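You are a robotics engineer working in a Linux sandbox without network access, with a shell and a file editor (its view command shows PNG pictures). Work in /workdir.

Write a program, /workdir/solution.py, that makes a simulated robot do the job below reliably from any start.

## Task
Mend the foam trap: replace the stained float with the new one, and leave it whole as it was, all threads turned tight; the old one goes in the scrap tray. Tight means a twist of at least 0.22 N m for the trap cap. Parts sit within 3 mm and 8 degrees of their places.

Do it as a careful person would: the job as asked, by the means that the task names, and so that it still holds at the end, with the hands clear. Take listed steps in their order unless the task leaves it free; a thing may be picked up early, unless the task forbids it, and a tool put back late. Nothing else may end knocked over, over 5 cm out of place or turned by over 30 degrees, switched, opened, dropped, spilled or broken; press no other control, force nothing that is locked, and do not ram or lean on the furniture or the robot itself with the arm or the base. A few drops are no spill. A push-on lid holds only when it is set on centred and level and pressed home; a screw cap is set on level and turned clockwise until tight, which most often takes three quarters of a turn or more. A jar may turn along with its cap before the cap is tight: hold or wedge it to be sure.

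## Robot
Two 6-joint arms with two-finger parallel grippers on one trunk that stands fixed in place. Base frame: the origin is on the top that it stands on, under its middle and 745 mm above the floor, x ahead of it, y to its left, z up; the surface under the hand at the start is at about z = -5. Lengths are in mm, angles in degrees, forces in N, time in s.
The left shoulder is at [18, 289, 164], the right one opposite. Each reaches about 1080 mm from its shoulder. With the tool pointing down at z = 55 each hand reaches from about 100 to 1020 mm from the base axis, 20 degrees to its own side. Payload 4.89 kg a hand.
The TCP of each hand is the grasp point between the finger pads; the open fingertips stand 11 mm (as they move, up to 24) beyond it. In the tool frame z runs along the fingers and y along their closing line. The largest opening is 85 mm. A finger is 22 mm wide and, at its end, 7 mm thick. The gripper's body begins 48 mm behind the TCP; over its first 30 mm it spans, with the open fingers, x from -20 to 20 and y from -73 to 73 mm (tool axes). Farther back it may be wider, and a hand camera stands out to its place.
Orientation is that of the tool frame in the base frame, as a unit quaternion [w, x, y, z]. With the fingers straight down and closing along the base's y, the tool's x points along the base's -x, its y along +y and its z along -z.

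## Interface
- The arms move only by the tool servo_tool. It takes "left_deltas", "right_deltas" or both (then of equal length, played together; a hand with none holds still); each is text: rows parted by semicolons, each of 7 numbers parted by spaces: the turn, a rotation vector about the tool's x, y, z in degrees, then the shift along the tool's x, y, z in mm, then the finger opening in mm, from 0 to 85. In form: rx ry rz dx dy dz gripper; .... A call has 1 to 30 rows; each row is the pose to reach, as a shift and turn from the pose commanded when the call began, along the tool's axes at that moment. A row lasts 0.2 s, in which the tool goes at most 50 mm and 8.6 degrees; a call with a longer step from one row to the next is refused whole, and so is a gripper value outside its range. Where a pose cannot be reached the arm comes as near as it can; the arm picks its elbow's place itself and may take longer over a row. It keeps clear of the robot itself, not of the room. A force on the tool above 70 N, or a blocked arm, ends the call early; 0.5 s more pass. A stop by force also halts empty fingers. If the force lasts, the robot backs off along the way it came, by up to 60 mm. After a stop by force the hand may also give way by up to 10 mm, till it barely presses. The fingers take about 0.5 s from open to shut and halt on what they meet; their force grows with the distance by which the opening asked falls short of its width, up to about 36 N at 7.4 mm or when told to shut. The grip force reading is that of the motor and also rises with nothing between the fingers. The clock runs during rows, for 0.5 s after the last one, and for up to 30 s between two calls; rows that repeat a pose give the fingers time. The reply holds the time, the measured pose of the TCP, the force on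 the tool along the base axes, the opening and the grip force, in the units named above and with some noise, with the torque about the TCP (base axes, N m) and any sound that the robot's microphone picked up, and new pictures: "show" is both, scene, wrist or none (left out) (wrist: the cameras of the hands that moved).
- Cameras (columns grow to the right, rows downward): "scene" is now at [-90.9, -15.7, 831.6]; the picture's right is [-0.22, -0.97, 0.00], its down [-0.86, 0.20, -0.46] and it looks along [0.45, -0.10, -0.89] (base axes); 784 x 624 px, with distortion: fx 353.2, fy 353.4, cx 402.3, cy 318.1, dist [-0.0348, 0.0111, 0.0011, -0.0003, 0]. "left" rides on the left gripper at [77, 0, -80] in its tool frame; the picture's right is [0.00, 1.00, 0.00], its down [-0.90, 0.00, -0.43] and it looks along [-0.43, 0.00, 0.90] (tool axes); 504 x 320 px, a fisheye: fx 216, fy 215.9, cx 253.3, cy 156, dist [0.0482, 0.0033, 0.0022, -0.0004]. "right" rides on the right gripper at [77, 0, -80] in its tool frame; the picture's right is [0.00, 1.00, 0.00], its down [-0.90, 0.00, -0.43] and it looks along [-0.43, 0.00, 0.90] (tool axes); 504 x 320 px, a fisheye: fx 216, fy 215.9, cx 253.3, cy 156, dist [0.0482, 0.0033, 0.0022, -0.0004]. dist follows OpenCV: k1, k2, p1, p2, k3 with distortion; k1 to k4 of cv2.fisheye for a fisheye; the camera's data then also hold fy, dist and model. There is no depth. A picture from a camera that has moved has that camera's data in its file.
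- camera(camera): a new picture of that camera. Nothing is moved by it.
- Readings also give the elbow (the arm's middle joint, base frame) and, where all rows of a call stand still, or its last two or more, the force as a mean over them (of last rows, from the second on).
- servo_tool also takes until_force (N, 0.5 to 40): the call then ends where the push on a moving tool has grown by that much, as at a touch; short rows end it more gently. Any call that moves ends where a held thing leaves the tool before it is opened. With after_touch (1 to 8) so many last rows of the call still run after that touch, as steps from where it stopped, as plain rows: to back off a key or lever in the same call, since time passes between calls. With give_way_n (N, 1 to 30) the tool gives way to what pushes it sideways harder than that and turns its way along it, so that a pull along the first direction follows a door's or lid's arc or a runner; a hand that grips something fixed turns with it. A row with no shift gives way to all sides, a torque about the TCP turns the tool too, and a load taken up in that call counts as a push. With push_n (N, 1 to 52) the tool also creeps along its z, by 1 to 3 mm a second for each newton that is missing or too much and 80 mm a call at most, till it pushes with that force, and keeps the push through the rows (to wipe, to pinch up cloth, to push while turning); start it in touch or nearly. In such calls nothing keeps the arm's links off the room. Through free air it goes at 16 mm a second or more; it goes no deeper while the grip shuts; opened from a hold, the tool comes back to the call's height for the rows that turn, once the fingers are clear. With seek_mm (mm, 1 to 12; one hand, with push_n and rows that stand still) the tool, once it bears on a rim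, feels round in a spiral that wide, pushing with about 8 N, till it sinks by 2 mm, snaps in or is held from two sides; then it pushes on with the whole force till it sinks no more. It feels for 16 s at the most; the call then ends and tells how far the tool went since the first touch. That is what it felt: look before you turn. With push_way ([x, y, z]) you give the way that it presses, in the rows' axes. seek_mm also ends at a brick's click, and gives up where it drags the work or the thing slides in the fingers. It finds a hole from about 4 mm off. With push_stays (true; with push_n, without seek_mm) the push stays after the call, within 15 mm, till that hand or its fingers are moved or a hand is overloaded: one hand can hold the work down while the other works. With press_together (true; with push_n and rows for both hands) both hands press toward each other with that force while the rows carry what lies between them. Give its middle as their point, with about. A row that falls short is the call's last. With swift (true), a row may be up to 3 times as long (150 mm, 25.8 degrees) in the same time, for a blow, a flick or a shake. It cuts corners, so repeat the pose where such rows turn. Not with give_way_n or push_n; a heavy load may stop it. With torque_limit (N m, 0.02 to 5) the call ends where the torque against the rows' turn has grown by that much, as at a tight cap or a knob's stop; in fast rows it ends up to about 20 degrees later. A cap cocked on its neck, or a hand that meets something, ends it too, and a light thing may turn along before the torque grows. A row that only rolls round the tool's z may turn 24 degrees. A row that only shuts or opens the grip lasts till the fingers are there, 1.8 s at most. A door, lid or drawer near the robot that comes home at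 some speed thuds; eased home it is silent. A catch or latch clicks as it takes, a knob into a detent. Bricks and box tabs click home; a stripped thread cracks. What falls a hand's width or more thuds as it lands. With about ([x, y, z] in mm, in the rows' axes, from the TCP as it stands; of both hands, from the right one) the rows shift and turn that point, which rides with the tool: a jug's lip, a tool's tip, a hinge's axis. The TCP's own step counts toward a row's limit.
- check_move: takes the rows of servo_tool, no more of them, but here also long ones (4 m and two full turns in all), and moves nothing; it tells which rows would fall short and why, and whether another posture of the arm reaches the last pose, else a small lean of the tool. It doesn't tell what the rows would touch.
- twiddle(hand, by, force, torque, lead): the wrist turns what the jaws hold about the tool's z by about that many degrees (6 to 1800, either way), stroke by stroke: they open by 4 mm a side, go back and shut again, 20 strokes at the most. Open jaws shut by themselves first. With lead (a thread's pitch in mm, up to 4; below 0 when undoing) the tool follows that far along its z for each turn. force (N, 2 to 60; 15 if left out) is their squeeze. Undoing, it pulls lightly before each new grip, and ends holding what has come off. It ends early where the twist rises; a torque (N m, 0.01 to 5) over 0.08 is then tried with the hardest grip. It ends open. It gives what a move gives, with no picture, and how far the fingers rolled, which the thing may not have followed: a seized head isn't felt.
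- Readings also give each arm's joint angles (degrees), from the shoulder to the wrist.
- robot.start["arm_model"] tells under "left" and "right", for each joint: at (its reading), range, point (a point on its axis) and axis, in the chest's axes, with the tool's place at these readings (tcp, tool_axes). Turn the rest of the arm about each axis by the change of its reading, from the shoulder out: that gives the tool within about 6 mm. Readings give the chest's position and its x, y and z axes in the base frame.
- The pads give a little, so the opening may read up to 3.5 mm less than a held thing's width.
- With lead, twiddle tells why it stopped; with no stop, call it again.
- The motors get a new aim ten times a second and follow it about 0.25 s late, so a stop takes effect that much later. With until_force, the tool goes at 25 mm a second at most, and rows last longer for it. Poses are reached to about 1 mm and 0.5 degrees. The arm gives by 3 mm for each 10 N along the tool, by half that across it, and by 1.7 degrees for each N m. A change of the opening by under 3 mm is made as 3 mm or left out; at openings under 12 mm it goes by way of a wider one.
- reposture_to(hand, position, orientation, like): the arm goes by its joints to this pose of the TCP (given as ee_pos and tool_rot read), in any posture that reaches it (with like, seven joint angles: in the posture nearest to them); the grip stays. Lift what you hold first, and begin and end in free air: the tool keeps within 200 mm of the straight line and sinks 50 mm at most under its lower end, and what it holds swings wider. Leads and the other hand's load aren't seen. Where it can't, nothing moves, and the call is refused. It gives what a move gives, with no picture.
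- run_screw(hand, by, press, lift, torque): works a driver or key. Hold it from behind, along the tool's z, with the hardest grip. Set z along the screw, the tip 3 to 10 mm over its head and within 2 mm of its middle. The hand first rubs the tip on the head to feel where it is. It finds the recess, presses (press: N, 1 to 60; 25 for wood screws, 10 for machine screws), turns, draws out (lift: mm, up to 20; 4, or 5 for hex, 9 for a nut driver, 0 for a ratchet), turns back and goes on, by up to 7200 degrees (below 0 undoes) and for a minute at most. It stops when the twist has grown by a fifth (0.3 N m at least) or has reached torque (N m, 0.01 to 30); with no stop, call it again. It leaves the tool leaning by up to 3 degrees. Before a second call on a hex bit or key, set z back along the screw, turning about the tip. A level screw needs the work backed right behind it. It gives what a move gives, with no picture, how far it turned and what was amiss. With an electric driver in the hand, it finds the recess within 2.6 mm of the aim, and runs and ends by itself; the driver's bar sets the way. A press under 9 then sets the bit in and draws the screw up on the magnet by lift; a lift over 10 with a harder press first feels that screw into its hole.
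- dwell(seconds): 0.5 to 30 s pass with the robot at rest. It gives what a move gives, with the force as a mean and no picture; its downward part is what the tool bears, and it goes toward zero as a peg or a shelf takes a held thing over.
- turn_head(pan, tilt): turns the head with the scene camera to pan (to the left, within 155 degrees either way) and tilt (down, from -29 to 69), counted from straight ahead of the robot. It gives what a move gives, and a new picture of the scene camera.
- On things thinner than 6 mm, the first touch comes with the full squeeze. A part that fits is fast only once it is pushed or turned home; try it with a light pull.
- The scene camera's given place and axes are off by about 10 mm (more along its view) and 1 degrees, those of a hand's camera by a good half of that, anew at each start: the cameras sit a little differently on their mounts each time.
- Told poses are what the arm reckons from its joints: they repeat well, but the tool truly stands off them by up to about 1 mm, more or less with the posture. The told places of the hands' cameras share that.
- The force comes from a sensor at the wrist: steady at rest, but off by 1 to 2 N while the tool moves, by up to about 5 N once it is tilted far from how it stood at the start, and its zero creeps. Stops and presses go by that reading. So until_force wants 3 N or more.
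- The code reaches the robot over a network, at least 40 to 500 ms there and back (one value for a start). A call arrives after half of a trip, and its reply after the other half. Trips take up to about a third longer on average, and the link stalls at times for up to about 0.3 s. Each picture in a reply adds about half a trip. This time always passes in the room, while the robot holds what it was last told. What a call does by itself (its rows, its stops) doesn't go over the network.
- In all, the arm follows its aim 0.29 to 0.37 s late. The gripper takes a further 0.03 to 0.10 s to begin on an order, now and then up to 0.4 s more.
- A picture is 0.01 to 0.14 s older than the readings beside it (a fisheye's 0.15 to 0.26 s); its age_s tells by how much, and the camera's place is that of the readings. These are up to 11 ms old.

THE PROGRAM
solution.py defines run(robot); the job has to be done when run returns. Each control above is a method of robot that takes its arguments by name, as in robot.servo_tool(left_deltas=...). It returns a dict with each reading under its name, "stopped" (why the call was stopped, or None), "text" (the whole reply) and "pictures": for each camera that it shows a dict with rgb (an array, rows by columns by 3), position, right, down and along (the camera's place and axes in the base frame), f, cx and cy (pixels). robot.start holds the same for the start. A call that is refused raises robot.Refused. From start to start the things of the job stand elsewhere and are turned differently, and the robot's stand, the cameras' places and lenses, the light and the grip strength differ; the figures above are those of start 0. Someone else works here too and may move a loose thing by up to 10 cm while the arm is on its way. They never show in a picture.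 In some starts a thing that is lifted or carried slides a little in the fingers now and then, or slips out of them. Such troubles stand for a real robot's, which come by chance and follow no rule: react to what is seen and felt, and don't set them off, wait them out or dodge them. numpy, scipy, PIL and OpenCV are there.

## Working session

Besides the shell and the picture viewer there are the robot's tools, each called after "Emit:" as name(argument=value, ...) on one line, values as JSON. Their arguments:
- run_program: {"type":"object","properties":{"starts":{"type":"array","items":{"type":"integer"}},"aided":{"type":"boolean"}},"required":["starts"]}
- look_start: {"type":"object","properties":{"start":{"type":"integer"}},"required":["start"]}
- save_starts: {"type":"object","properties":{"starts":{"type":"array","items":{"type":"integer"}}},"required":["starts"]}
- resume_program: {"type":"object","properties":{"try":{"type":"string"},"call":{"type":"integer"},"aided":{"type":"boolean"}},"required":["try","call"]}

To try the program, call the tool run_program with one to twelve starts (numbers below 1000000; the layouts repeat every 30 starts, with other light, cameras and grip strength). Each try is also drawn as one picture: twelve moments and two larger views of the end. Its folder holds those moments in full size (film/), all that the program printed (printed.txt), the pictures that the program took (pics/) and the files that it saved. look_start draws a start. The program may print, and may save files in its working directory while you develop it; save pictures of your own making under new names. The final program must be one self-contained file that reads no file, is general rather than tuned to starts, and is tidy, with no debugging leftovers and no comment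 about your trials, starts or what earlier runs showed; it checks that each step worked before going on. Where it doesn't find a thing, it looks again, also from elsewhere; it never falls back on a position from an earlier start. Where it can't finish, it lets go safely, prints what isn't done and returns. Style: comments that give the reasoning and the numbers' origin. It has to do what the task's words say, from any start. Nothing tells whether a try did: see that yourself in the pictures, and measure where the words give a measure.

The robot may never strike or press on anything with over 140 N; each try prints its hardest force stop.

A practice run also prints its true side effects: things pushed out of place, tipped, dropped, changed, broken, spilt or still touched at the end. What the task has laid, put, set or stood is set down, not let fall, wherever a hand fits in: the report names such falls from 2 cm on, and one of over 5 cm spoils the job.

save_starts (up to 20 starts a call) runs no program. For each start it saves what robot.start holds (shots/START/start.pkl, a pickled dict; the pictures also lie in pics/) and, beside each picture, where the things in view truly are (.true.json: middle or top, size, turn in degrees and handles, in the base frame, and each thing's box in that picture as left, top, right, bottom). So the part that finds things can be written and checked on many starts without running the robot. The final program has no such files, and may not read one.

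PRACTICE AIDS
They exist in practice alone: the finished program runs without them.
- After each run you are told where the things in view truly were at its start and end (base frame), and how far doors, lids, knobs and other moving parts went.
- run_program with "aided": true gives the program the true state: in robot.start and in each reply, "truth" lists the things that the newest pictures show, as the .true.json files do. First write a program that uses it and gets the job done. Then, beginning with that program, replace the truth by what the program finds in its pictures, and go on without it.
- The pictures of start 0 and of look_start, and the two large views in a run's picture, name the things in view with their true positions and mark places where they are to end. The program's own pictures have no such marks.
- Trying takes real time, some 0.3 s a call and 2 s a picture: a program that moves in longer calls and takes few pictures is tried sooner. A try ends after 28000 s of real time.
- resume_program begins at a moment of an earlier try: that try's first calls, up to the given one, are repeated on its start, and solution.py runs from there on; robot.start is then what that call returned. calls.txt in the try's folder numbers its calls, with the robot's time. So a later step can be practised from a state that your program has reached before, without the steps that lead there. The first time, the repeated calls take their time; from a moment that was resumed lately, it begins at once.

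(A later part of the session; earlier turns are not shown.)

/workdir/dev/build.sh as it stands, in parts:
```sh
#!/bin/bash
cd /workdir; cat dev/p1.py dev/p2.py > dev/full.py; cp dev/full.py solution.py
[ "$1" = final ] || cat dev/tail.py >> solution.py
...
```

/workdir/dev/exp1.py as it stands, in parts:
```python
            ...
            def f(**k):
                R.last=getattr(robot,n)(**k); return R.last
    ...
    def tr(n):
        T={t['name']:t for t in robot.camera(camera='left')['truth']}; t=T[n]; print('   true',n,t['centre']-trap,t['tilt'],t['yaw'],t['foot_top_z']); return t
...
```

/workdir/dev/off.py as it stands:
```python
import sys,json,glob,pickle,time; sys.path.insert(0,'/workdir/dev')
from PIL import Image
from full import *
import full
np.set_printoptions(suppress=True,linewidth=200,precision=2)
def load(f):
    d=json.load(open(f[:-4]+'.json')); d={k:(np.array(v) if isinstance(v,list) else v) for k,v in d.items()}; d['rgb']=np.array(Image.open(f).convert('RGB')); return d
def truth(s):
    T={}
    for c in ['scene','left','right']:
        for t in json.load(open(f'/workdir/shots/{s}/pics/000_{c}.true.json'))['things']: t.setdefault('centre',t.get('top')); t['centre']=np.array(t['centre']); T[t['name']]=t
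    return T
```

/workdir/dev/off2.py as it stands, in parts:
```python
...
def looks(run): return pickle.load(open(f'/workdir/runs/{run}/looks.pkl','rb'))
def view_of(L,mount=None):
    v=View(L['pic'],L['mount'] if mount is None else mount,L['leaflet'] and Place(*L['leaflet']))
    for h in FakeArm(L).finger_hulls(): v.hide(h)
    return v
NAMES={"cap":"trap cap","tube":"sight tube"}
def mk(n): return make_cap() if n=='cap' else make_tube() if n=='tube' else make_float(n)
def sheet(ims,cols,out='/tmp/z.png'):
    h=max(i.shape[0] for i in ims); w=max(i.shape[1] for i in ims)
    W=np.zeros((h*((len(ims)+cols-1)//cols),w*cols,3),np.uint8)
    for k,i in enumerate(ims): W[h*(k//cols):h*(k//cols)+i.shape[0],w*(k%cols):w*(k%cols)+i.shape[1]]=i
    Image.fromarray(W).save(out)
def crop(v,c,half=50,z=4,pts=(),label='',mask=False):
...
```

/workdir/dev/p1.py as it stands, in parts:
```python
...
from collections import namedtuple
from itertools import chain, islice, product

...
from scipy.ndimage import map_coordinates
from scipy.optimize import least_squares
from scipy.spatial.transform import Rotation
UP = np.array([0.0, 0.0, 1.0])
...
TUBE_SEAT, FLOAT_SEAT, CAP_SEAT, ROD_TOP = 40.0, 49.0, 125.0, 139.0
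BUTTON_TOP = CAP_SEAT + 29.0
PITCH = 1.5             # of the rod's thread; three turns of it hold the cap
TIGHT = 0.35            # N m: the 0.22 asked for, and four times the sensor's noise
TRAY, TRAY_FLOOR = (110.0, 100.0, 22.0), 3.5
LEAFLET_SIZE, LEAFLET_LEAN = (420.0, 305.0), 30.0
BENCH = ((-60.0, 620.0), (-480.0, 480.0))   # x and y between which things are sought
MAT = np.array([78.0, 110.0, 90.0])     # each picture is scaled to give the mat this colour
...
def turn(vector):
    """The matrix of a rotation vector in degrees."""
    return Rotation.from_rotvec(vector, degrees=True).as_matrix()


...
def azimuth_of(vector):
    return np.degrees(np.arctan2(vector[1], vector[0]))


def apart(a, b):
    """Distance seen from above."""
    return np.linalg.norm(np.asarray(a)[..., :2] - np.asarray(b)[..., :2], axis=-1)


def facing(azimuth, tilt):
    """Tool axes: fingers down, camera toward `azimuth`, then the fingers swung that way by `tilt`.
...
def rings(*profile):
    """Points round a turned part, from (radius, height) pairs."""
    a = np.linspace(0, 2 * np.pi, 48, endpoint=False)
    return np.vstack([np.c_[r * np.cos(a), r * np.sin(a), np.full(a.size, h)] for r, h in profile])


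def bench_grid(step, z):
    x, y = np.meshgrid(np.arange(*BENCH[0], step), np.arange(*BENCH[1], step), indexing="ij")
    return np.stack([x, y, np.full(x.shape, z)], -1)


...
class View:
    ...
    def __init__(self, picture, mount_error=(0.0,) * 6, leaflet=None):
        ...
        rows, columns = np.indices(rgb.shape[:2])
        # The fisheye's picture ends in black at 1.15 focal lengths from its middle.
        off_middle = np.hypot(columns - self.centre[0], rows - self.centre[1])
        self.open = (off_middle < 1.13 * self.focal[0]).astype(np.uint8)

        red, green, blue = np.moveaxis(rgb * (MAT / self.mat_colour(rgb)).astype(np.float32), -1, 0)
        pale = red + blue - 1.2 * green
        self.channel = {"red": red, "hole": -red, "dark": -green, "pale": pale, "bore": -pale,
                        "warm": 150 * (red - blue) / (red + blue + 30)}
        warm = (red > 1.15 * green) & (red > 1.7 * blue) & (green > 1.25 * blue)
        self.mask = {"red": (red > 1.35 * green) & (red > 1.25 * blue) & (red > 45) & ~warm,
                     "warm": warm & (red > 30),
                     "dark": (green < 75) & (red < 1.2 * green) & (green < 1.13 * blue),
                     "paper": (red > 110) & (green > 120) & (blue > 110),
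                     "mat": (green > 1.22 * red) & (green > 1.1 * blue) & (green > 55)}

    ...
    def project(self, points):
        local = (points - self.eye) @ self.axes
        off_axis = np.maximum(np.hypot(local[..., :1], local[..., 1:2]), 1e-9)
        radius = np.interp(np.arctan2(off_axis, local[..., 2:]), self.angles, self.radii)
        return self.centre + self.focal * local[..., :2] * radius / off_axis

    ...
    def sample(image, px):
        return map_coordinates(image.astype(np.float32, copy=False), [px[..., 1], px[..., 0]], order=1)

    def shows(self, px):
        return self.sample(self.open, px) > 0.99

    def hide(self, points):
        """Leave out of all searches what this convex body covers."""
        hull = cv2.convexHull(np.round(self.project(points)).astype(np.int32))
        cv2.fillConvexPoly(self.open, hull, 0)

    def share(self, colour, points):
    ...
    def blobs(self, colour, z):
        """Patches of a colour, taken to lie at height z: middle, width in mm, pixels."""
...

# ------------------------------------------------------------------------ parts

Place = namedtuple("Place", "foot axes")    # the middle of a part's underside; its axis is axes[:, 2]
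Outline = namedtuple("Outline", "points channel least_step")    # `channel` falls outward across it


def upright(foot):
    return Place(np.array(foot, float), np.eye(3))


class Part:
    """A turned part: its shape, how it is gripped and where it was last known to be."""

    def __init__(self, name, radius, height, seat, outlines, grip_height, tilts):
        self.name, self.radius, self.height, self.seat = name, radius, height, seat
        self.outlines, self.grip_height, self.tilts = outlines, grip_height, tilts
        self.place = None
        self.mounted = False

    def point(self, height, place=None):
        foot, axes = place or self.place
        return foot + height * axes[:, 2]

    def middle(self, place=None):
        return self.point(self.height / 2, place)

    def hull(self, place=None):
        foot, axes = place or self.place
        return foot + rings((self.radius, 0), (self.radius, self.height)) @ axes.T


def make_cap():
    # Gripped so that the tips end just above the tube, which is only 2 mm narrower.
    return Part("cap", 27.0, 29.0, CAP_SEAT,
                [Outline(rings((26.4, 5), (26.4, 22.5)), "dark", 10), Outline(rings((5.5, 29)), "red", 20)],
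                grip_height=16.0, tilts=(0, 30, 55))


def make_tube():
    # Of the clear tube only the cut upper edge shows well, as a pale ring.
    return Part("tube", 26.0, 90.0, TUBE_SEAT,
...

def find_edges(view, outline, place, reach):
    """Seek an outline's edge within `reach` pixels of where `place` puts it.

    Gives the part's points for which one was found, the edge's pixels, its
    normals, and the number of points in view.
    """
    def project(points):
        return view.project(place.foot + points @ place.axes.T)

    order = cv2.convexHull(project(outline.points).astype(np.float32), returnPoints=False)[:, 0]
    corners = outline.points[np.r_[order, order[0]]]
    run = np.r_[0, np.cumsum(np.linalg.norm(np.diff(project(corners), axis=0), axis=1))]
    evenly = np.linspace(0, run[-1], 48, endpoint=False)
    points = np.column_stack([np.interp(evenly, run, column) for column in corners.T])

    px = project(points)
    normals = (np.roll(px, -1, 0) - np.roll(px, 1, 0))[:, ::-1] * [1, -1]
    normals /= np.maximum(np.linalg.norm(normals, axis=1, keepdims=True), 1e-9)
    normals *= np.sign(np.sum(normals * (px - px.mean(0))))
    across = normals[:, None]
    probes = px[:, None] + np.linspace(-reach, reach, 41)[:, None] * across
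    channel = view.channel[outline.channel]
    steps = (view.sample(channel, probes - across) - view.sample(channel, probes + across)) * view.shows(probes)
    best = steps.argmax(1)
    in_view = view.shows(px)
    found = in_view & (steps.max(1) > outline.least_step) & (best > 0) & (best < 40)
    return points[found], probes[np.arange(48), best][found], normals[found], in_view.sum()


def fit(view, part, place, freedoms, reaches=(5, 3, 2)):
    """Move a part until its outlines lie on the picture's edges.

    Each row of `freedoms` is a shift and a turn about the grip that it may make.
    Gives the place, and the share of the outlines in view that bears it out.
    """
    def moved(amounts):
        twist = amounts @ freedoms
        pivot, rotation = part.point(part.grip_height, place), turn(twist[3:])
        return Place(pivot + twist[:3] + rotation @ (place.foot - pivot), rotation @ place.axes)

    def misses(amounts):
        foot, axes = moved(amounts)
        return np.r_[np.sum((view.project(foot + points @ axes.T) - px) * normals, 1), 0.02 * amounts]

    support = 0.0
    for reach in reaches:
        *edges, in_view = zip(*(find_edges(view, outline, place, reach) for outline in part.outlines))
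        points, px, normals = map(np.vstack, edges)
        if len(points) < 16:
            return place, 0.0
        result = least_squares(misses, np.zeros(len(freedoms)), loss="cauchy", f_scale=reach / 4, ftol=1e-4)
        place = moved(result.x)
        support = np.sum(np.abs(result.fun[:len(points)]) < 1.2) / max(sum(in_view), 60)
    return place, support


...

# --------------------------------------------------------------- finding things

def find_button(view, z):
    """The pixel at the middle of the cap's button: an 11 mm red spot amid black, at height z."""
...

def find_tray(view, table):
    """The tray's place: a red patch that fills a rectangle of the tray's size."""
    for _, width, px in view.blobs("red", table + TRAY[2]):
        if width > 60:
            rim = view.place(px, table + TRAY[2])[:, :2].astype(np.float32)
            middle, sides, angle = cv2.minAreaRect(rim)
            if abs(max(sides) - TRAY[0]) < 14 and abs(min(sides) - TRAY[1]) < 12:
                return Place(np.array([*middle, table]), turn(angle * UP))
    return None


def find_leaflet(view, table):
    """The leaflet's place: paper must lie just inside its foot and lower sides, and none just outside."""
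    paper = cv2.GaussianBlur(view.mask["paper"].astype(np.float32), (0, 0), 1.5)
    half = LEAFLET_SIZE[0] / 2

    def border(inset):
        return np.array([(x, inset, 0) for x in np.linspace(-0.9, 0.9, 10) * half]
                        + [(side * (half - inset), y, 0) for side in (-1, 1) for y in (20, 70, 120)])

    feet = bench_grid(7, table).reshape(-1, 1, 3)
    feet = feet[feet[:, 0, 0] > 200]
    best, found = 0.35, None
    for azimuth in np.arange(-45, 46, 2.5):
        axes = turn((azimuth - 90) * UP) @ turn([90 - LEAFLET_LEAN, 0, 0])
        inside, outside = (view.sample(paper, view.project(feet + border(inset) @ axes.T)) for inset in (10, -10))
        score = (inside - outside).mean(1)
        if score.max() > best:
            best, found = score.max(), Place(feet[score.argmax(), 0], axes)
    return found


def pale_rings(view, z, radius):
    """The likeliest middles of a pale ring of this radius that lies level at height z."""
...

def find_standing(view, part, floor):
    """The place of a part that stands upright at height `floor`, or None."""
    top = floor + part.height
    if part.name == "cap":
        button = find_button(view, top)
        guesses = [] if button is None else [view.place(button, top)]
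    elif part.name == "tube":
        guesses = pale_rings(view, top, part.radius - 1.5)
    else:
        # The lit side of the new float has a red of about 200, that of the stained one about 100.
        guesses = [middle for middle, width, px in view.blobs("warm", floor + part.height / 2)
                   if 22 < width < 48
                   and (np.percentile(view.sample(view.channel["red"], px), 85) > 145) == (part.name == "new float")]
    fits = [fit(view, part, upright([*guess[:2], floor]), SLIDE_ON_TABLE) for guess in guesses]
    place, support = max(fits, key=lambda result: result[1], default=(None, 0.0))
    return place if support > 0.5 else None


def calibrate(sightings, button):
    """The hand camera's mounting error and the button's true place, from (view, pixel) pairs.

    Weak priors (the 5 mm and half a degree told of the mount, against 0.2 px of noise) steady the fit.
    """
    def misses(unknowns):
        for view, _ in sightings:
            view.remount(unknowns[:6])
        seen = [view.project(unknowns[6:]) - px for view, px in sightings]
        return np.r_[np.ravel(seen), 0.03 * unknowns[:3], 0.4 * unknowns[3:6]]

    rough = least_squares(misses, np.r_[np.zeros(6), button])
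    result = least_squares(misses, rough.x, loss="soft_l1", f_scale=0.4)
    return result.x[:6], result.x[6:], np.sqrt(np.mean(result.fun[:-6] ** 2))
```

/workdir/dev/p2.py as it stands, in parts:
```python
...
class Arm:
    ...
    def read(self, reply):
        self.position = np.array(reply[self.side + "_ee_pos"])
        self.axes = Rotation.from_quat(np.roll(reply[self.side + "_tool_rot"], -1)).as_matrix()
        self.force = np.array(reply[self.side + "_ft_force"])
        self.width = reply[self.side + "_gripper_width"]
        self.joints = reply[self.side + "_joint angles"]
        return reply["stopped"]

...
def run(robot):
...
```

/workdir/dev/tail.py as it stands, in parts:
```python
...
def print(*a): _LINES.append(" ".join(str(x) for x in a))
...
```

View /tmp/z.png

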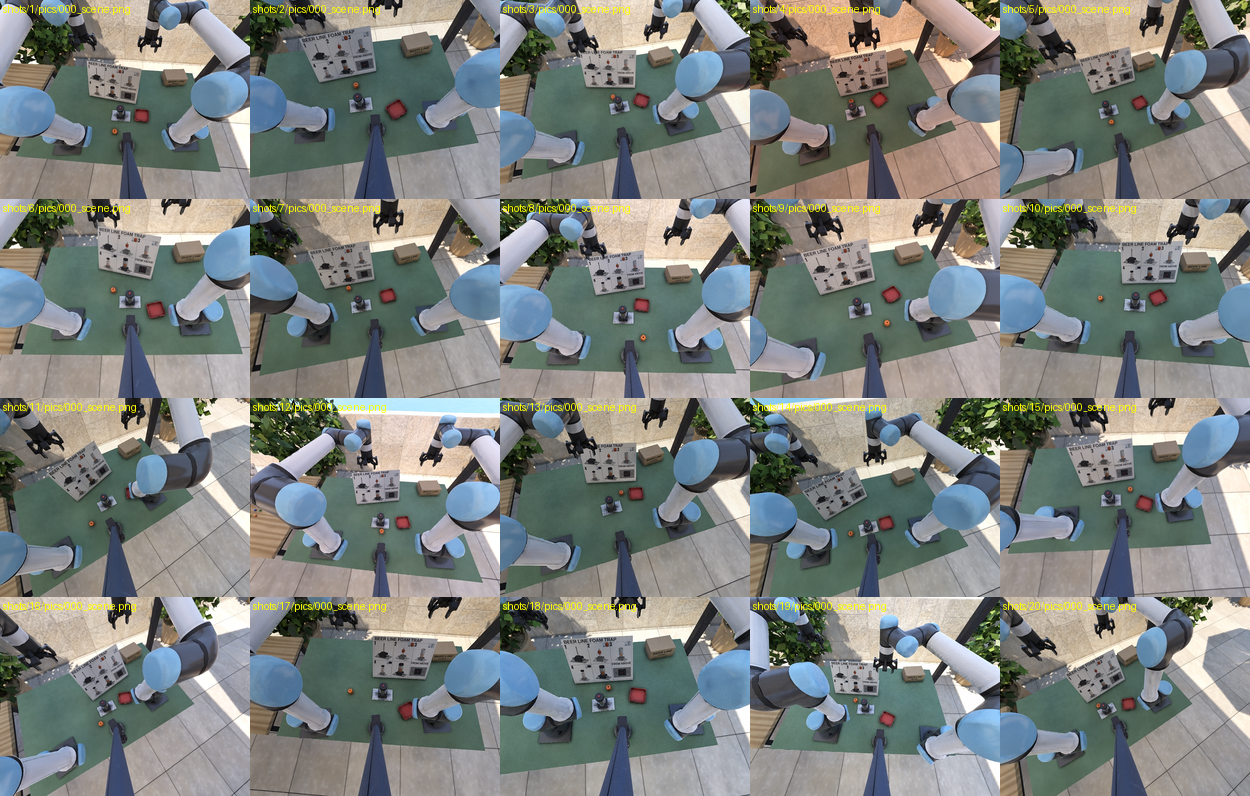

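```bash
cd /workdir && cp dev/p1.py dev/p1_old.py && cp dev/p2.py dev/p2_old.py && python3 - <<'E'
s=open('dev/p1.py').read()
def rep(a,b):
    global s
    assert s.count(a)==1,(a,s.count(a))
    s=s.replace(a,b)
rep("from itertools import chain, islice, product","from itertools import chain, islice")
rep("from scipy.optimize import least_squares","from scipy.optimize import least_squares, minimize")
rep("BUTTON_TOP = CAP_SEAT + 29.0\n","BUTTON = 28.3           # the middle of the red that shows of the cap's button, above the cap's foot\n")
rep("TIGHT = 0.35            # N m: the 0.22 asked for, and four times the sensor's noise\n","TIGHT = 0.22            # N m, as asked\n")
rep("BENCH = ((-60.0, 620.0), (-480.0, 480.0)) ","BENCH = ((-120.0, 680.0), (-500.0, 600.0))")
rep('''def bench_grid(step, z):''','''def box(length, width, *heights):
    """The corners of a rectangle at these heights."""
    return np.array([(x * length, y * width, z) for x in (-0.5, 0.5) for y in (-0.5, 0.5) for z in heights])


def bench_grid(step, z):''')
rep('''"warm": 150 * (red - blue) / (red + blue + 30)}''','''"warm": red - blue}''')
rep('''        self.mask = {"red":''','''        mat = (green > 1.22 * red) & (green > 1.1 * blue) & (green > 55)
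        # Through the clear tube the mat still looks green, but paler than it does round about.
        mat_alone = np.where(mat, pale, MAT @ [1, -1.2, 1]).clip(0, 255).astype(np.uint8)
        clear = (pale > cv2.medianBlur(mat_alone, 151) + 12.0) & (green > 1.15 * red) & (green > 95)
        self.mask = {"red":''')
rep('''                     "mat": (green > 1.22 * red) & (green > 1.1 * blue) & (green > 55)}''','''                     "clear": clear,
                     "mat": mat}''')
i=s.index("# ------------------------------------------------------------------------ parts")
j=s.index("def find_edges")
s=s[:i]+'''# ------------------------------------------------------------------------ parts

Place = namedtuple("Place", "foot axes")    # the middle of a part's underside; its axis is axes[:, 2]
Outline = namedtuple("Outline", "points channel least_step")    # `channel` falls outward across it


def upright(foot):
    return Place(np.array(foot, float), np.eye(3))


class Part:
    """A turned part: its shape, its looks, how it is gripped, and where it was last known to be."""

    symmetric = True        # either end may be up
    tilts = (0, 30, 55)     # of the hand that grips it standing, best first

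    def __init__(self, name):
        self.name = name
        self.place = None
        self.mounted = False    # it is on the trap, not on the table
        self.lost = False       # it has slipped out of the fingers over `place`

    def point(self, height, place=None):
        foot, axes = place or self.place
        return foot + height * axes[:, 2]

    def middle(self, place=None):
        return self.point(self.height / 2, place)

    def hull(self, place=None):
        foot, axes = place or self.place
        return foot + rings((self.radius, 0), (self.radius, self.height)) @ axes.T

    def stands(self):
        return self.place.axes[2, 2] > 0.9

    def patches(self, view, floor):
        """The middles of patches that have its colour and roughly its size."""
        return [middle for middle, width, px in view.blobs(self.colour, floor + self.radius)
                if 1.2 * self.radius < width < 1.3 * np.hypot(2 * self.radius, self.height)
                and self.has_shade(view, px)]

    def has_shade(self, view, px):
        return True


class Cap(Part):
    radius, height, seat, colour, symmetric = 27.0, 29.0, CAP_SEAT, "dark", False
    grip_height = 16.0      # the fingertips then end just above the tube, which is only 2 mm narrower
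    body = rings((27, 5), (27, 23), (21, 0))
    # Its lower edge merges with its shadow, so the button alone is measured.
    outlines = [Outline(rings((5.5, BUTTON)), "red", 20)]

    def guesses(self, view, floor):
        button = find_button(view, floor + BUTTON)
        return [] if button is None else [view.place(button, floor + BUTTON)]


class Tube(Part):
    radius, height, seat, colour = 26.0, 90.0, TUBE_SEAT, "clear"
    grip_height = 66.0      # deeper, its rim would meet the fingers' links
    body = rings((22, 0), (22, 90))     # what looks pale of it when it lies
    # When it stands, only its cut upper edge shows well, as a pale ring.
    outlines = [Outline(rings((26, 90)), "pale", 6), Outline(rings((23, 90)), "bore", 6)]

    def guesses(self, view, floor):
        return pale_rings(view, floor + self.height, 24.5)


class Float(Part):
    radius, height, seat, colour = 17.0, 33.0, FLOAT_SEAT, "warm"
    grip_height = 18.0
    tilts = (40, 30, 55)    # below 25 degrees the palm meets the rod before the pads have a good hold
    body = rings((13, 0), (17, 4), (17, 29), (13, 33))
    outlines = [Outline(body, "warm", 10), Outline(rings((4.4, 33)), "hole", 10)]

    def __init__(self, name, stained):
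        super().__init__(name)
        self.stained = stained

    def has_shade(self, view, px):
        """The lit side of the new float has a red of about 200, that of the stained one about 90."""
        return (np.percentile(view.sample(view.channel["red"], px), 85) < 140) == self.stained

    def guesses(self, view, floor):
        return self.patches(view, floor)


'''+s[j:]
i=s.index("def fit(view")
j=s.index("# --------------------------------------------------------------- finding things")
s=s[:i]+'''def fit(view, part, place, ways):
    """Shift a part along these ways until its outlines lie on the picture's edges.

    Gives the place, and the share of its least clear outline that bears it out.
    """
    def misses(amounts, points, px, normals):
        return np.sum((view.project(place.foot + amounts @ ways + points @ place.axes.T) - px) * normals, 1)

    still = np.zeros(len(ways))
    for reach in (5, 3, 2.5):
        edges = [find_edges(view, outline, place, reach) for outline in part.outlines]
        every = [np.vstack(column) for column in zip(*(edge for edge, _ in edges))]
        if len(every[0]) < 16:
            return place, 0.0
        amounts = least_squares(misses, still, args=every, loss="cauchy", f_scale=reach / 3, ftol=1e-4).x
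        place = place._replace(foot=place.foot + amounts @ ways)
    return place, min(np.sum(np.abs(misses(still, *edge)) < 1.4) / max(in_view, 30) for edge, in_view in edges)


def cover(views, colour, body, middle, azimuths):
    """Slide and turn a convex body, from near `middle`, until it best covers a patch of this colour.

    Gives its place, and the overlap (1 at best). Where neither the colour nor the mat
    shows, something may be in the way, so covering that counts little against it.
    """
    maps = []
    for view in views:
        near = view.covered(middle + rings(*[(1.7 * np.abs(body).max(), z) for z in (body.min(0)[2], body.max(0)[2])]))
        patch = view.mask[colour] & near & (view.open > 0)
        maps.append((view, patch, np.where(patch, 0.0, np.where(view.mask["mat"] * view.open, 1.0, 0.3))))

    def placed(change):
        return Place(middle + [*change[:2], 0], turn(change[2] * UP))

    def mismatch(change):
        foot, axes = placed(change)
        shares = []
        for view, patch, against in maps:
            covered = view.covered(foot + body @ axes.T)
            shares.append(np.count_nonzero(patch & covered) / (np.count_nonzero(patch) + against[covered].sum() + 1))
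        return 1 - np.mean(shares)

    simplex = np.vstack([np.zeros(3), np.diag([8, 8, 20])])
    results = [minimize(mismatch, simplex[0], method="Nelder-Mead",
                        options={"initial_simplex": simplex + [0, 0, azimuth], "xatol": 0.4, "fatol": 0.01})
               for azimuth in azimuths]
    best = min(results, key=lambda result: result.fun)
    return placed(best.x), 1 - best.fun


'''+s[j:]
rep('''    Gives the part's points for which one was found, the edge's pixels, its
    normals, and the number of points in view.''','''    Gives (the part's points for which one was found, the edge's pixels, its
    normals), and the number of points in view.''')
rep("    return points[found], probes[np.arange(48), best][found], normals[found], in_view.sum()","    return (points[found], probes[np.arange(48), best][found], normals[found]), in_view.sum()")
rep('''    def hide(self, points):
        """Leave out of all searches what this convex body covers."""
        hull = cv2.convexHull(np.round(self.project(points)).astype(np.int32))
        cv2.fillConvexPoly(self.open, hull, 0)
''','''    def covered(self, points):
        """The pixels that this convex body covers."""
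        hull = cv2.convexHull(np.round(16 * self.project(points)).astype(np.int32))
        return cv2.fillConvexPoly(np.zeros_like(self.open), hull, 1, shift=4) > 0

    def hide(self, points):
        """Leave out of all searches what this convex body covers."""
        self.open[self.covered(points)] = 0
''')
i=s.index("def find_tray"); j=s.index("def find_leaflet")
s=s[:i]+'''def find_tray(view, table):
    """The tray's place: a red patch that fills a rectangle of the tray's size."""
    for middle, width, _ in view.blobs("red", table + TRAY[2] / 2):
        if width > 70:
            place, overlap = cover([view], "red", box(*TRAY[:2], 0), middle, (0, 60, 120))
            if overlap > 0.7:
                return place._replace(foot=place.foot - TRAY[2] / 2 * UP)
    return None


'''+s[j:]
i=s.index("def find_standing"); j=s.index("def calibrate")
s=s[:i]+'''def find_standing(view, part, floor):
    """The place of a part that stands upright at height `floor`, or None."""
    fits = [fit(view, part, upright([*guess[:2], floor]), np.eye(3)[:2]) for guess in part.guesses(view, floor)]
    place, support = max(fits, key=lambda result: result[1], default=(None, 0.0))
    return place if support > 0.45 else None


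def find_fallen(views, part, spot):
    """The place of a part that lies on its side, or on its head, near this spot of the table; or None."""
    rests = [(turn([0, 90, 0]), part.radius, range(0, 180 if part.symmetric else 360, 45))]
    if not part.symmetric:
        rests.append((turn([0, 180, 0]), part.height / 2, [0]))
    best, found = 0.6, None
    for tipped, height, azimuths in rests:
        body = (part.body - part.height / 2 * UP) @ tipped.T
        (middle, axes), overlap = cover(views, part.colour, body, spot + height * UP, azimuths)
        if overlap > best:
            best, found = overlap, Place(middle - part.height / 2 * axes @ tipped[:, 2], axes @ tipped)
    return found


'''+s[j:]
open('dev/p1.py','w').write(s)
E
cat dev/p1.py dev/p2.py > dev/full.py
sed -i "s/^def mk(n).*/def mk(n): return Cap('cap') if n=='cap' else Tube('tube') if n=='tube' else Float(n,n[0]=='s')/" dev/off2.py
cat > /tmp/g.py <<'E'
exec(open('/workdir/dev/off2.py').read())
import os
from multiprocessing import Pool
def one(run):
    out=[]; Ls=looks(run); last=Ls[-1]; known={}
    for i,L in enumerate(Ls):
        v=view_of(L,last['mount']); table=last['table']
        if L['held']:
            p=mk(L['held']); h=Place(*L['hold']); v.hide(p.hull(Place(L['pos']+L['axes']@h.foot,L['axes']@h.axes)))
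        for n in ('cap','tube','new float','stained float'):
            if n==L['held'] or n in L['mounted']: continue
            p=mk(n); t=L['truth'].get(NAMES.get(n,n))
            floor=table
            if t and abs(t['foot_top_z'][0]-table-3.5)<1.5: floor=table+3.5
            fits=[fit(v,p,upright([*g[:2],floor]),np.eye(3)[:2]) for g in p.guesses(v,floor)]
            vis=t and t['tilt']<5 and abs(t['foot_top_z'][0]-table)<6 and v.shows(v.project(np.array(t['centre'])+rings((p.radius,p.height/2)))).mean()>0.9
            good=[f for f in fits if t and apart(f[0].foot,t['centre'])<10]; bad=[f for f in fits if not(t and apart(f[0].foot,t['centre'])<10)]
            if vis:
                g=max(good,key=lambda f:f[1],default=None)
                out.append((n,'T',run,i,g[1] if g else 0,apart(g[0].foot,t['centre']) if g else np.nan,np.linalg.norm(v.eye-t['centre'])))
            if bad: b=max(bad,key=lambda f:f[1]); out.append((n,'F',run,i,b[1],b[0].foot,0))
        t0=time.time(); tr=find_tray(v,table)
        out.append(('tray','T',run,i,tr and apart(tr.foot,truth(int(run.split('start')[1])%30)['scrap tray']['centre']),time.time()-t0,v.shows(v.project(truth(int(run.split('start')[1])%30)['scrap tray']['centre']+rings((50,10),(25,10)))).mean()))
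    return out
runs=[r for r in sorted(os.listdir('runs')) if os.path.exists(f'runs/{r}/looks.pkl') and r>=sys.argv[1]]
R=sum(Pool(os.cpu_count()).map(one,runs),[])
for n in ('cap','tube','new float','stained float'):
    for lo,hi in((0,160),(160,260),(260,900)):
        T=[r for r in R if r[:2]==(n,'T') and lo<r[6]<hi]
        if T: print(n,lo,len(T),'support pct',np.percentile([r[4] for r in T],[0,5,25,50]),'err',np.nanpercentile([r[5] if r[4]>.45 else np.nan for r in T],[50,90,100]), [(r[2][4:],r[3]) for r in T if r[4]<.5 and hi<300][:8])
    print('   false',sorted([(round(float(r[4]),2),r[2],r[3],r[5].round().tolist()) for r in R if r[:2]==(n,'F')])[::-1][:4])
T=[r for r in R if r[0]=='tray']; print('tray found',sum(r[4] is not None for r in T),'missed while visible',[(r[2],r[3]) for r in T if r[4] is None and r[6]>.8][:20],np.percentile([r[4] for r in T if r[4] is not None],[50,90,99,100]),'time',max(r[5] for r in T))
E
nproc; time OMP_NUM_THREADS=1 python3 /tmp/g.py 012
```

```text
2
cap 0 5 support pct [0.81 0.82 0.83 0.83] err [1.37 1.69 1.77] []
cap 160 26 support pct [0.9 1.  1.  1. ] err [1.17 1.56 2.06] []
cap 260 85 support pct [0. 0. 1. 1.] err [1.65 2.72 5.94] []
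   false []
tube 0 6 support pct [0.35 0.36 0.41 0.53] err [1.2  1.34 1.35] [('start27', 36), ('start4', 40)]
tube 160 24 support pct [0.44 0.46 0.49 0.58] err [1.09 1.66 4.88] [('start27', 31), ('start27', 35), ('start27', 39), ('start27', 41), ('start0', 16), ('start0', 27)]
tube 260 24 support pct [0.   0.06 0.52 0.54] err [0.91 1.34 1.78] []
   false [(0.46, '013_start10', 22, [491.0, 219.0, -4.0]), (0.33, '012_start4', 50, [268.0, -145.0, -10.0]), (0.31, '013_start9', 36, [273.0, 6.0, -4.0]), (0.31, '013_start4', 40, [207.0, -112.0, -10.0])]
new float 0 15 support pct [0.35 0.4  0.45 0.65] err [0.64 1.03 1.61] [('start4', 26), ('start4', 28), ('start4', 30), ('start4', 32), ('start4', 34)]
new float 160 28 support pct [0.56 0.67 0.89 0.96] err [0.79 1.96 2.05] []
new float 260 197 support pct [0.   0.75 0.94 1.  ] err [0.97 2.11 5.42] []
   false [(0.06, '013_start3', 4, [372.0, 7.0, -8.0])]
stained float 160 10 support pct [0. 0. 0. 0.] err [nan nan nan] [('start4', 22), ('start0', 21), ('start10', 22), ('start2', 22), ('start2', 35), ('start4', 24), ('start4', 40), ('start4', 41)]
stained float 260 30 support pct [0. 0. 0. 0.] err [nan nan nan] []
   false [(0.17, '013_start2', 35, [96.0, -141.0, 3.0]), (0.15, '012_start4', 28, [279.0, -52.0, -6.0]), (0.08, '013_start4', 32, [288.0, -49.0, -10.0]), (0.02, '013_start2', 40, [98.0, -84.0, 3.0])]
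tray found 230 missed while visible [('012_start1', 7), ('012_start1', 13), ('013_start1', 7)] [ 4.15  8.01 13.02 15.18] time 0.036554574966430664
numpy/lib/_nanfunctions_impl.py:1406: RuntimeWarning: All-NaN slice encountered
  return _nanquantile_unchecked(

real	0m13.965s
user	0m23.465s
sys	0m0.926s
```

```bash
cd /workdir && cat > /tmp/h.py <<'E'
exec(open('/workdir/dev/off2.py').read())
ims=[]
for run,i,n in [('012_start27',36,'tube'),('012_start27',31,'tube'),('012_start4',40,'tube'),('013_start0',16,'tube'),('013_start9',31,'tube'),('013_start9',32,'tube'),('013_start5',20,'tube'),('013_start5',19,'tube')]:
    L=looks(run)[i]; v=view_of(L); p=mk(n); t=L['truth'][NAMES.get(n,n)]
    pl,s=fit(v,p,upright([*t['centre'][:2],t['foot_top_z'][0]]),np.eye(3)[:2])
    E=[find_edges(v,o,pl,2.5)[0] for o in p.outlines]
    print(run,i,pl.foot,t['centre'],[ (len(e[0]),np.percentile(np.sum((e[1]-v.project(pl.foot+e[0]))*e[2],1),[10,50,90]).round(1)) for e in E])
    c=v.project(p.point(p.height,pl)); ims.append(crop(v,c,65,2.6,[(e[1],col) for e,col in zip(E,[(255,0,0),(255,255,0)])],f'{run} {i} {s:.2f}'))
sheet(ims,4)
E
python3 /tmp/h.py
```

```text
012_start27 36 [ 120.16 -150.05   -4.  ] [120.0, -151.0, 41.0] [(41, array([-1.1, -0.6, -0.1])), (22, array([-1.6, -0.3,  0.2]))]
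012_start27 31 [ 120.34 -150.04   -4.  ] [120.0, -151.0, 41.0] [(38, array([-0.7, -0.3,  0.4])), (42, array([-2.1, -0.9, -0.1]))]
012_start4 40 [87.6   2.58 -9.  ] [88.0, 3.0, 36.0] [(21, array([0.1, 0.6, 0.9])), (17, array([-1.2, -0.6, -0.4]))]
013_start0 16 [279.8  119.01  -5.  ] [280.0, 123.0, 40.0] [(34, array([-1.5, -0.6,  0.5])), (32, array([-1.9, -0.8,  1. ]))]
013_start9 31 [455.58 422.26  -3.  ] [455.0, 422.0, 42.0] [(30, array([-0.5,  0.1,  0.8])), (33, array([-2.1,  0. ,  0.5]))]
013_start9 32 [455.46 421.99   3.  ] [455.0, 422.0, 48.0] [(34, array([-0.3,  0.4,  0.7])), (41, array([-1.8, -0.2,  0.5]))]
013_start5 20 [294.04  20.41 151.  ] [295.0, 20.0, 196.0] [(23, array([-0.7, -0.4,  0.1])), (25, array([-0.9,  0. ,  0.6]))]
013_start5 19 [294.49  19.59  39.  ] [295.0, 20.0, 84.0] [(28, array([-0.6, -0.1,  0.1])), (27, array([-0.6, -0.1,  0.2]))]
```

View /tmp/z.png

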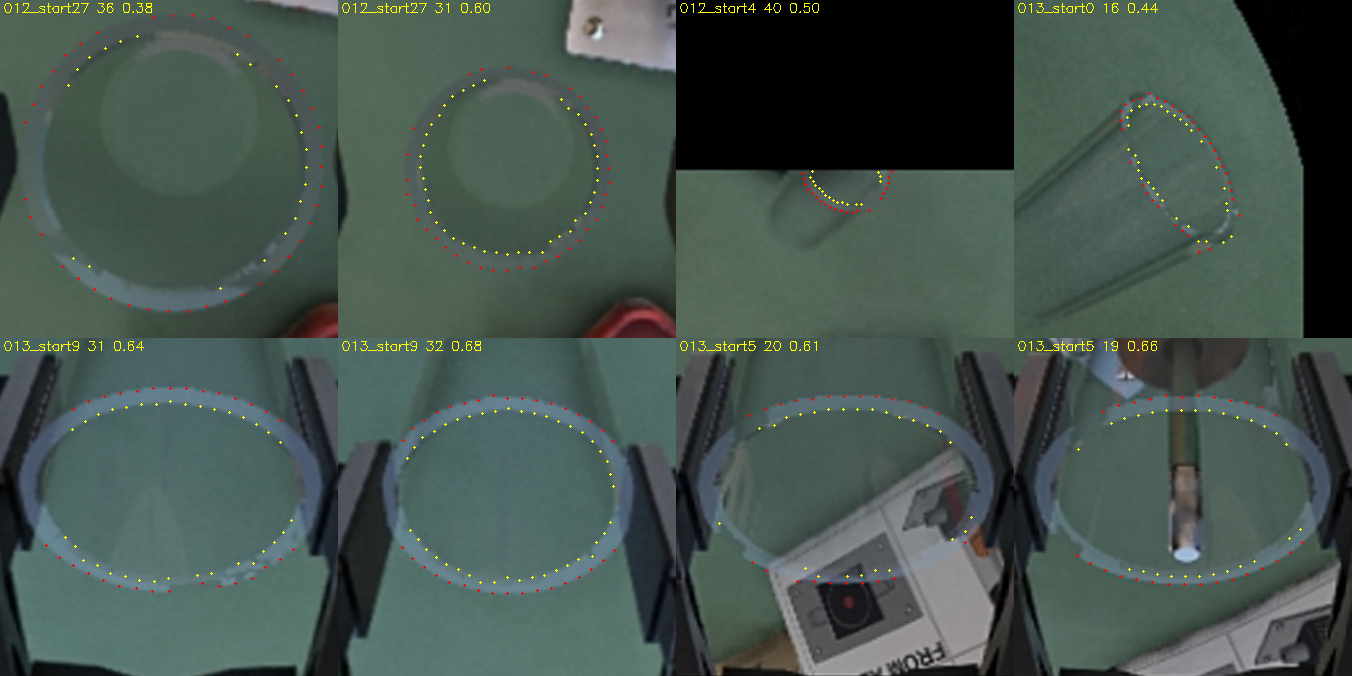

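```bash
cd /workdir && python3 - <<'E'
s=open('dev/p1.py').read()
def rep(a,b):
    global s
    assert s.count(a)==1,(a,s.count(a))
    s=s.replace(a,b)
rep('''[Outline(rings((26, 90)), "pale", 6), Outline(rings((23, 90)), "bore", 6)]''','''[Outline(rings((25.8, 90)), "pale", 4.5), Outline(rings((22.5, 90)), "bore", 4.5)]''')
rep("Outline(rings((4.4, 33))","Outline(rings((4.2, 33))")
rep('''    Gives the place, and the share of its least clear outline that bears it out.
    """
    def misses(amounts, points, px, normals):''','''    Gives the place, and the share of the outlines in view that bears it out.
    """
    def misses(amounts):''')
i=s.index("    still = np.zeros(len(ways))"); j=s.index("def cover(")
s=s[:i]+'''    for reach in (5, 3, 2.5):
        *edges, in_view = zip(*(find_edges(view, outline, place, reach) for outline in part.outlines))
        points, px, normals = map(np.vstack, edges)
        if len(points) < 16:
            return place, 0.0
        result = least_squares(misses, np.zeros(len(ways)), loss="cauchy", f_scale=reach / 3, ftol=1e-4)
        place = place._replace(foot=place.foot + result.x @ ways)
    return place, np.sum(np.abs(result.fun) < 1.4) / max(sum(in_view), 34 * len(in_view))


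'''+s[j:]
rep('''    Gives (the part's points for which one was found, the edge's pixels, its
    normals), and the number of points in view.''','''    Gives the part's points for which one was found, the edge's pixels, its
    normals, and the number of points in view.''')
rep("    return (points[found], probes[np.arange(48), best][found], normals[found]), in_view.sum()","    return points[found], probes[np.arange(48), best][found], normals[found], in_view.sum()")
open('dev/p1.py','w').write(s)
E
cat dev/p1.py dev/p2.py > dev/full.py; OMP_NUM_THREADS=1 python3 /tmp/g.py 012 2>/dev/null | grep -v stained
cat > /tmp/i.py <<'E'
exec(open('/workdir/dev/off2.py').read())
import os
# in-hand: slide estimate from the true first hold
R={}
for run in [r for r in sorted(os.listdir('runs')) if os.path.exists(f'runs/{r}/looks.pkl') and r>=sys.argv[1]]:
    first=None
    for i,L in enumerate(looks(run)):
        n=L['held']; t=n and L['truth'].get(NAMES.get(n,n))
        if not n: first=None
        if not t: continue
        p=mk(n); v=view_of(L); true=np.array(t['centre'])-p.height/2*UP
        if first is None:
            h=Place(*L['hold']); st=Place(L['pos']+L['axes']@h.foot,L['axes']@h.axes)
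            pl,s=fit(v,p,st,np.eye(3)[:2]); R.setdefault((n,'close'),[]).append((s,*((pl.foot-st.foot)@facing(azimuth_of(L['axes'][:,0]),0))))
            first=h if n in L['mounted'] else Place((pl.foot-L['pos'])@L['axes'],h.axes); continue
        st=Place(L['pos']+L['axes']@first.foot,L['axes']@first.axes)
        ways=np.array([UP,L['axes'][:,1]]) if n in NAMES else np.eye(3)
        pl,s=max((fit(v,p,st._replace(foot=st.foot-d*UP),ways) for d in range(0,29,4)),key=lambda r:r[1])
        R.setdefault((n,'carry'),[]).append((s,*((pl.foot-true)@facing(azimuth_of(L['axes'][:,0]),0))))
        if n[0]!='s' and (s<.5 or abs(pl.foot[2]-st.foot[2])>2 or abs(true[2]-st.foot[2])>3): print(run,i,n,round(s,2),'seen',(pl.foot-st.foot),'true',true-st.foot)
for k,a in R.items(): a=np.array(a); print(k,len(a),'min',a.min(0),'mean',a.mean(0),'sd',a.std(0))
E
python3 /tmp/i.py 012
```

```text
cap 0 5 support pct [0.81 0.82 0.83 0.83] err [1.37 1.69 1.77] []
cap 160 26 support pct [0.9 1.  1.  1. ] err [1.17 1.56 2.06] []
cap 260 85 support pct [0. 0. 1. 1.] err [1.65 2.72 5.94] []
   false []
tube 0 6 support pct [0.64 0.65 0.67 0.71] err [0.77 1.1  1.26] []
tube 160 24 support pct [0.66 0.66 0.69 0.8 ] err [1.07 1.75 5.14] []
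tube 260 24 support pct [0.   0.6  0.62 0.76] err [0.75 1.38 9.76] []
   false [(0.47, '013_start5', 22, [289.0, 28.0, -2.0]), (0.42, '012_start4', 22, [239.0, 55.0, -10.0]), (0.41, '013_start9', 34, [296.0, -196.0, -4.0]), (0.41, '012_start27', 40, [177.0, -14.0, -3.0])]
new float 0 15 support pct [0.75 0.76 0.82 0.84] err [0.5  0.96 1.7 ] []
new float 160 28 support pct [0.88 0.93 0.96 0.99] err [0.78 1.96 2.17] []
new float 260 197 support pct [0.   0.88 0.98 1.  ] err [0.93 2.1  5.49] []
   false [(0.22, '013_start3', 4, [372.0, 7.0, -8.0])]
   false [(0.26, '013_start2', 34, [103.0, -76.0, 3.0]), (0.23, '012_start4', 28, [279.0, -52.0, -6.0]), (0.21, '013_start4', 32, [288.0, -49.0, -10.0]), (0.2, '012_start4', 23, [253.0, -69.0, -6.0])]
tray found 230 missed while visible [('012_start1', 7), ('012_start1', 13), ('013_start1', 7)] [ 4.15  8.01 13.02 15.18] time 0.03955650329589844
012_start0 13 tube 0.22 seen [ -0.36  -0.21 -28.77] true [  0.25  -0.57 -48.82]
012_start0 14 tube 0.0 seen [0. 0. 0.] true [  0.05  -0.47 -49.22]
012_start0 15 tube 0.0 seen [0. 0. 0.] true [ -0.45   0.43 -49.22]
012_start1 14 tube 0.19 seen [ -0.53  -0.53 -30.26] true [ -0.05  -0.32 -49.06]
012_start27 12 tube 0.0 seen [0. 0. 0.] true [  0.21   0.2  -47.5 ]
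012_start27 13 tube 0.0 seen [0. 0. 0.] true [  0.01  -0.2  -48.  ]
012_start27 14 tube 0.0 seen [0. 0. 0.] true [ -0.13   0.22 -47.9 ]
012_start27 26 new float 0.58 seen [-0.17  0.88  2.18] true [0.52 0.22 1.35]
012_start4 11 cap 0.94 seen [-0.25 -0.08 -2.26] true [-0.5   0.25 -3.38]
012_start4 12 cap 0.96 seen [-0.33 -0.11 -2.64] true [ 0.    0.28 -3.07]
012_start4 13 cap 0.94 seen [-0.32  0.   -2.14] true [ 0.25 -0.37 -3.67]
012_start4 14 tube 0.0 seen [0. 0. 0.] true [ -0.1   -0.2  -48.87]
012_start4 15 tube 0.21 seen [  1.24   1.24 -19.  ] true [  0.3   -0.4  -49.27]
012_start4 16 tube 0.0 seen [0. 0. 0.] true [  0.77   0.07 -49.57]
012_start4 30 new float 0.55 seen [ 0.82  0.39 -8.4 ] true [-0.02  0.68  0.96]
013_start0 12 cap 0.9 seen [0.06 0.03 2.16] true [ 0.39 -0.52  0.57]
013_start0 13 tube 0.25 seen [  0.97   0.56 -30.1 ] true [ -0.01   0.18 -49.53]
013_start0 14 tube 0.0 seen [0. 0. 0.] true [ -0.01  -0.22 -49.53]
013_start0 15 tube 0.28 seen [  0.08   0.13 -29.93] true [ -0.26  -0.17 -50.45]
013_start1 11 cap 0.77 seen [-0.3  -0.08  2.71] true [-0.09  0.22  1.  ]
013_start1 12 cap 0.88 seen [-0.04 -0.01  2.19] true [-0.18  0.13  1.  ]
013_start10 11 cap 0.58 seen [-0.24 -0.06  2.42] true [-0.22  0.91  1.02]
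013_start10 12 cap 0.6 seen [-0.17 -0.04  2.4 ] true [-0.25  0.83  1.42]
013_start10 13 cap 0.56 seen [-0.3  -0.08  2.48] true [ 0.78 -0.94  1.22]
013_start10 14 tube 0.0 seen [0. 0. 0.] true [  0.94  -0.88 -48.49]
013_start10 15 tube 0.0 seen [0. 0. 0.] true [  1.14  -0.78 -48.79]
013_start10 16 tube 0.0 seen [0. 0. 0.] true [  1.46  -0.27 -48.29]
013_start10 28 new float 0.62 seen [-1.    0.64 -7.86] true [-0.4  -0.26  0.58]
013_start2 11 cap 0.69 seen [0.2  0.06 2.92] true [0.43 0.95 1.41]
013_start2 12 cap 0.79 seen [0.34 0.1  2.98] true [0.44 0.81 1.32]
013_start2 13 cap 0.96 seen [0.08 0.08 3.28] true [ 0.62 -0.05  1.62]
013_start2 14 tube 0.0 seen [0. 0. 0.] true [  0.2    0.03 -49.58]
013_start2 15 tube 0.0 seen [0. 0. 0.] true [ -0.1   -0.27 -49.58]
013_start2 16 tube 0.0 seen [0. 0. 0.] true [  0.17   0.36 -49.98]
013_start2 27 new float 0.82 seen [ -0.95  -0.13 -11.5 ] true [-0.19 -0.82  0.32]
013_start4 13 cap 0.73 seen [ 0.   -0.09  2.36] true [ 0.12 -0.16  0.32]
013_start4 14 tube 0.0 seen [0. 0. 0.] true [ -0.16   0.38 -47.48]
013_start4 15 tube 0.24 seen [  0.83   0.83 -19.74] true [  0.24   0.08 -48.28]
013_start4 16 tube 0.0 seen [0. 0. 0.] true [ -0.52   0.2  -47.12]
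013_start4 37 new float 0.76 seen [ -1.17   0.97 -13.19] true [ 0.31 -0.07  1.42]
013_start4 43 tube 0.43 seen [0.66 0.65 2.23] true [1.21 0.58 0.87]
013_start4 44 tube 0.47 seen [ 0.37  0.37 -0.92] true [-11.02  12.5   -1.95]
013_start4 45 tube 0.21 seen [  0.82   0.82 -12.11] true [ 7.28 -5.51  6.5 ]
013_start4 46 tube 0.21 seen [ -0.29  -0.29 -14.23] true [ 6.71 -5.55  8.11]
013_start4 47 tube 0.21 seen [  0.23   0.23 -11.1 ] true [ 7.55 -5.51  8.01]
013_start4 48 tube 0.21 seen [ 0.86  0.86 -3.85] true [ 8.65 -6.51  9.51]
013_start4 49 tube 0.22 seen [ 0.38  0.38 -9.94] true [ 8.09 -6.37  8.9 ]
013_start4 50 tube 0.24 seen [ 0.8   0.8  -9.38] true [ 8.19 -6.44 10.82]
013_start4 51 tube 0.19 seen [  0.23   0.23 -24.74] true [ 8.78 -7.21 10.3 ]
013_start4 52 tube 0.19 seen [ -1.25  -1.25 -16.47] true [ 8.88 -7.31 11.1 ]
013_start4 53 tube 0.21 seen [ -0.74  -0.74 -28.3 ] true [ 8.88 -7.61 11.1 ]
013_start4 54 tube 0.21 seen [ 0.21  0.21 -7.44] true [ 8.26 -6.76 11.01]
013_start4 55 tube 0.25 seen [ -0.61  -0.61 -26.08] true [ 8.36 -7.26 11.11]
013_start5 11 cap 0.9 seen [0.19 0.05 2.17] true [0.34 0.62 1.63]
013_start5 19 tube 0.0 seen [0. 0. 0.] true [  0.42   0.9  -49.57]
013_start5 20 tube 0.0 seen [0. 0. 0.] true [  0.22   0.6  -49.17]
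013_start6 10 cap 0.92 seen [0.16 0.03 2.14] true [-0.16  0.85  1.81]
013_start6 11 cap 1.0 seen [-0.47 -0.08  2.58] true [-0.38  1.18  1.71]
013_start6 12 cap 0.69 seen [0.2  0.12 2.88] true [0.06 0.69 2.21]
013_start6 13 tube 0.0 seen [0. 0. 0.] true [ -0.74   1.39 -49.39]
013_start6 14 tube 0.0 seen [0. 0. 0.] true [ -0.24   1.69 -49.49]
013_start6 15 tube 0.0 seen [0. 0. 0.] true [ -1.86   0.01 -48.59]
013_start7 11 cap 0.58 seen [-0.05 -0.01  2.26] true [ 0.17 -0.63  1.81]
013_start7 12 cap 0.67 seen [0.06 0.02 2.11] true [ 0.39 -0.64  1.91]
013_start7 14 tube 0.0 seen [0. 0. 0.] true [ -0.14   0.04 -48.99]
013_start7 15 tube 0.0 seen [0. 0. 0.] true [ -0.84   0.44 -49.09]
013_start7 16 tube 0.0 seen [0. 0. 0.] true [  0.1   -0.01 -49.49]
013_start7 27 new float 0.82 seen [-0.73  0.92 -9.43] true [-0.07 -0.24  0.94]
013_start7 28 new float 0.56 seen [0.87 0.56 2.12] true [ 0.23 -0.01  0.71]
013_start7 33 tube 0.76 seen [ 0.03  0.03 -4.92] true [-0.74 -0.62 -5.09]
013_start7 34 tube 0.65 seen [ 0.55  0.55 -5.69] true [-0.94  0.24 -4.29]
013_start7 39 cap 0.85 seen [ -0.07  -0.07 -14.26] true [ -1.63   0.27 -12.46]
013_start7 40 cap 0.83 seen [  0.09   0.09 -14.29] true [ -1.05   1.1  -12.97]
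013_start7 41 cap 0.81 seen [ -0.22  -0.22 -13.97] true [ -0.82   0.23 -12.96]
013_start7 42 cap 0.77 seen [ -0.1   -0.1  -14.29] true [ -0.99   1.55 -12.97]
013_start7 43 cap 0.9 seen [ -0.07  -0.07 -13.97] true [ -1.09   0.55 -12.97]
013_start7 44 cap 0.85 seen [  0.15   0.15 -14.71] true [ -1.09   1.34 -13.17]
013_start7 45 cap 0.88 seen [  0.1    0.1  -14.28] true [ -0.89   1.24 -13.07]
013_start7 46 cap 0.92 seen [  0.1    0.1  -14.49] true [ -0.79   1.34 -13.07]
013_start7 47 cap 0.94 seen [  0.01   0.01 -14.68] true [ -0.89   1.24 -13.07]
013_start7 48 cap 0.94 seen [ -0.01  -0.01 -14.14] true [ -1.04   0.72 -12.16]
013_start7 49 cap 0.9 seen [  0.15   0.15 -14.46] true [ -0.84   1.02 -13.06]
013_start7 50 cap 0.88 seen [  0.2    0.2  -14.27] true [ -0.74   0.62 -12.36]
013_start7 51 cap 0.88 seen [  0.15   0.15 -14.66] true [ -1.24   1.52 -13.16]
013_start8 11 cap 0.92 seen [-0.38 -0.16 -6.15] true [-0.14  0.78 -6.61]
013_start8 12 cap 0.9 seen [-0.37 -0.15 -5.62] true [-0.    0.35 -7.18]
013_start8 13 cap 0.96 seen [ 0.1   0.39 -5.87] true [ 0.09  0.18 -6.68]
013_start8 14 tube 0.18 seen [  2.18   2.19 -19.41] true [  0.12   0.65 -48.68]
013_start8 15 tube 0.0 seen [0. 0. 0.] true [ -0.28  -0.15 -49.48]
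013_start8 16 tube 0.0 seen [0. 0. 0.] true [ -0.56   0.12 -49.28]
013_start9 14 tube 0.24 seen [ -0.28  -0.28 -29.3 ] true [ -0.67  -0.05 -49.06]
013_start9 15 tube 0.19 seen [  0.12   0.12 -29.38] true [ -0.32  -0.07 -49.16]
013_start9 16 tube 0.0 seen [0. 0. 0.] true [ -0.68  -0.55 -49.66]
013_start9 27 new float 0.79 seen [  0.19   0.3  -32.12] true [ 0.23  0.88 -0.25]
013_start9 28 new float 0.54 seen [ -0.78   2.32 -10.96] true [-0.07  0.38  0.05]
013_start9 32 tube 0.94 seen [  0.05  -0.17 -23.54] true [ -0.19  -0.07 -23.36]
('cap', 'close') 21 min [ 0.52 -1.97 -0.31  0.  ] mean [ 0.85 -1.24  0.04  0.  ] sd [0.11 0.42 0.21 0.  ]
('cap', 'carry') 60 min [ 0.56 -1.95 -0.82 -2.18] mean [ 0.83 -0.31  0.09 -0.16] sd [0.11 0.86 0.35 1.14]
('tube', 'carry') 57 min [  0.   -16.63  -2.86 -49.98] mean [  0.19   1.58  -0.11 -22.01] sd [ 0.24  4.88  0.82 29.45]
('stained float', 'carry') 55 min [  0.     3.54  -1.68 -12.36] mean [ 0.25 10.71  0.01  7.19] sd [ 0.18  3.22  0.64 14.05]
('new float', 'close') 9 min [ 0.74 -0.48 -0.93  0.  ] mean [ 0.82 -0.11  0.11  0.  ] sd [0.08 0.36 0.63 0.  ]
('new float', 'carry') 25 min [ 0.54 -0.79 -0.97 -1.6 ] mean [0.78 0.28 0.06 3.81] sd [0.14 0.76 0.51 7.5 ]
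('tube', 'close') 4 min [ 0.65 -0.17 -0.9   0.  ] mean [ 0.71  0.28 -0.17  0.  ] sd [0.05 0.26 0.52 0.  ]
```

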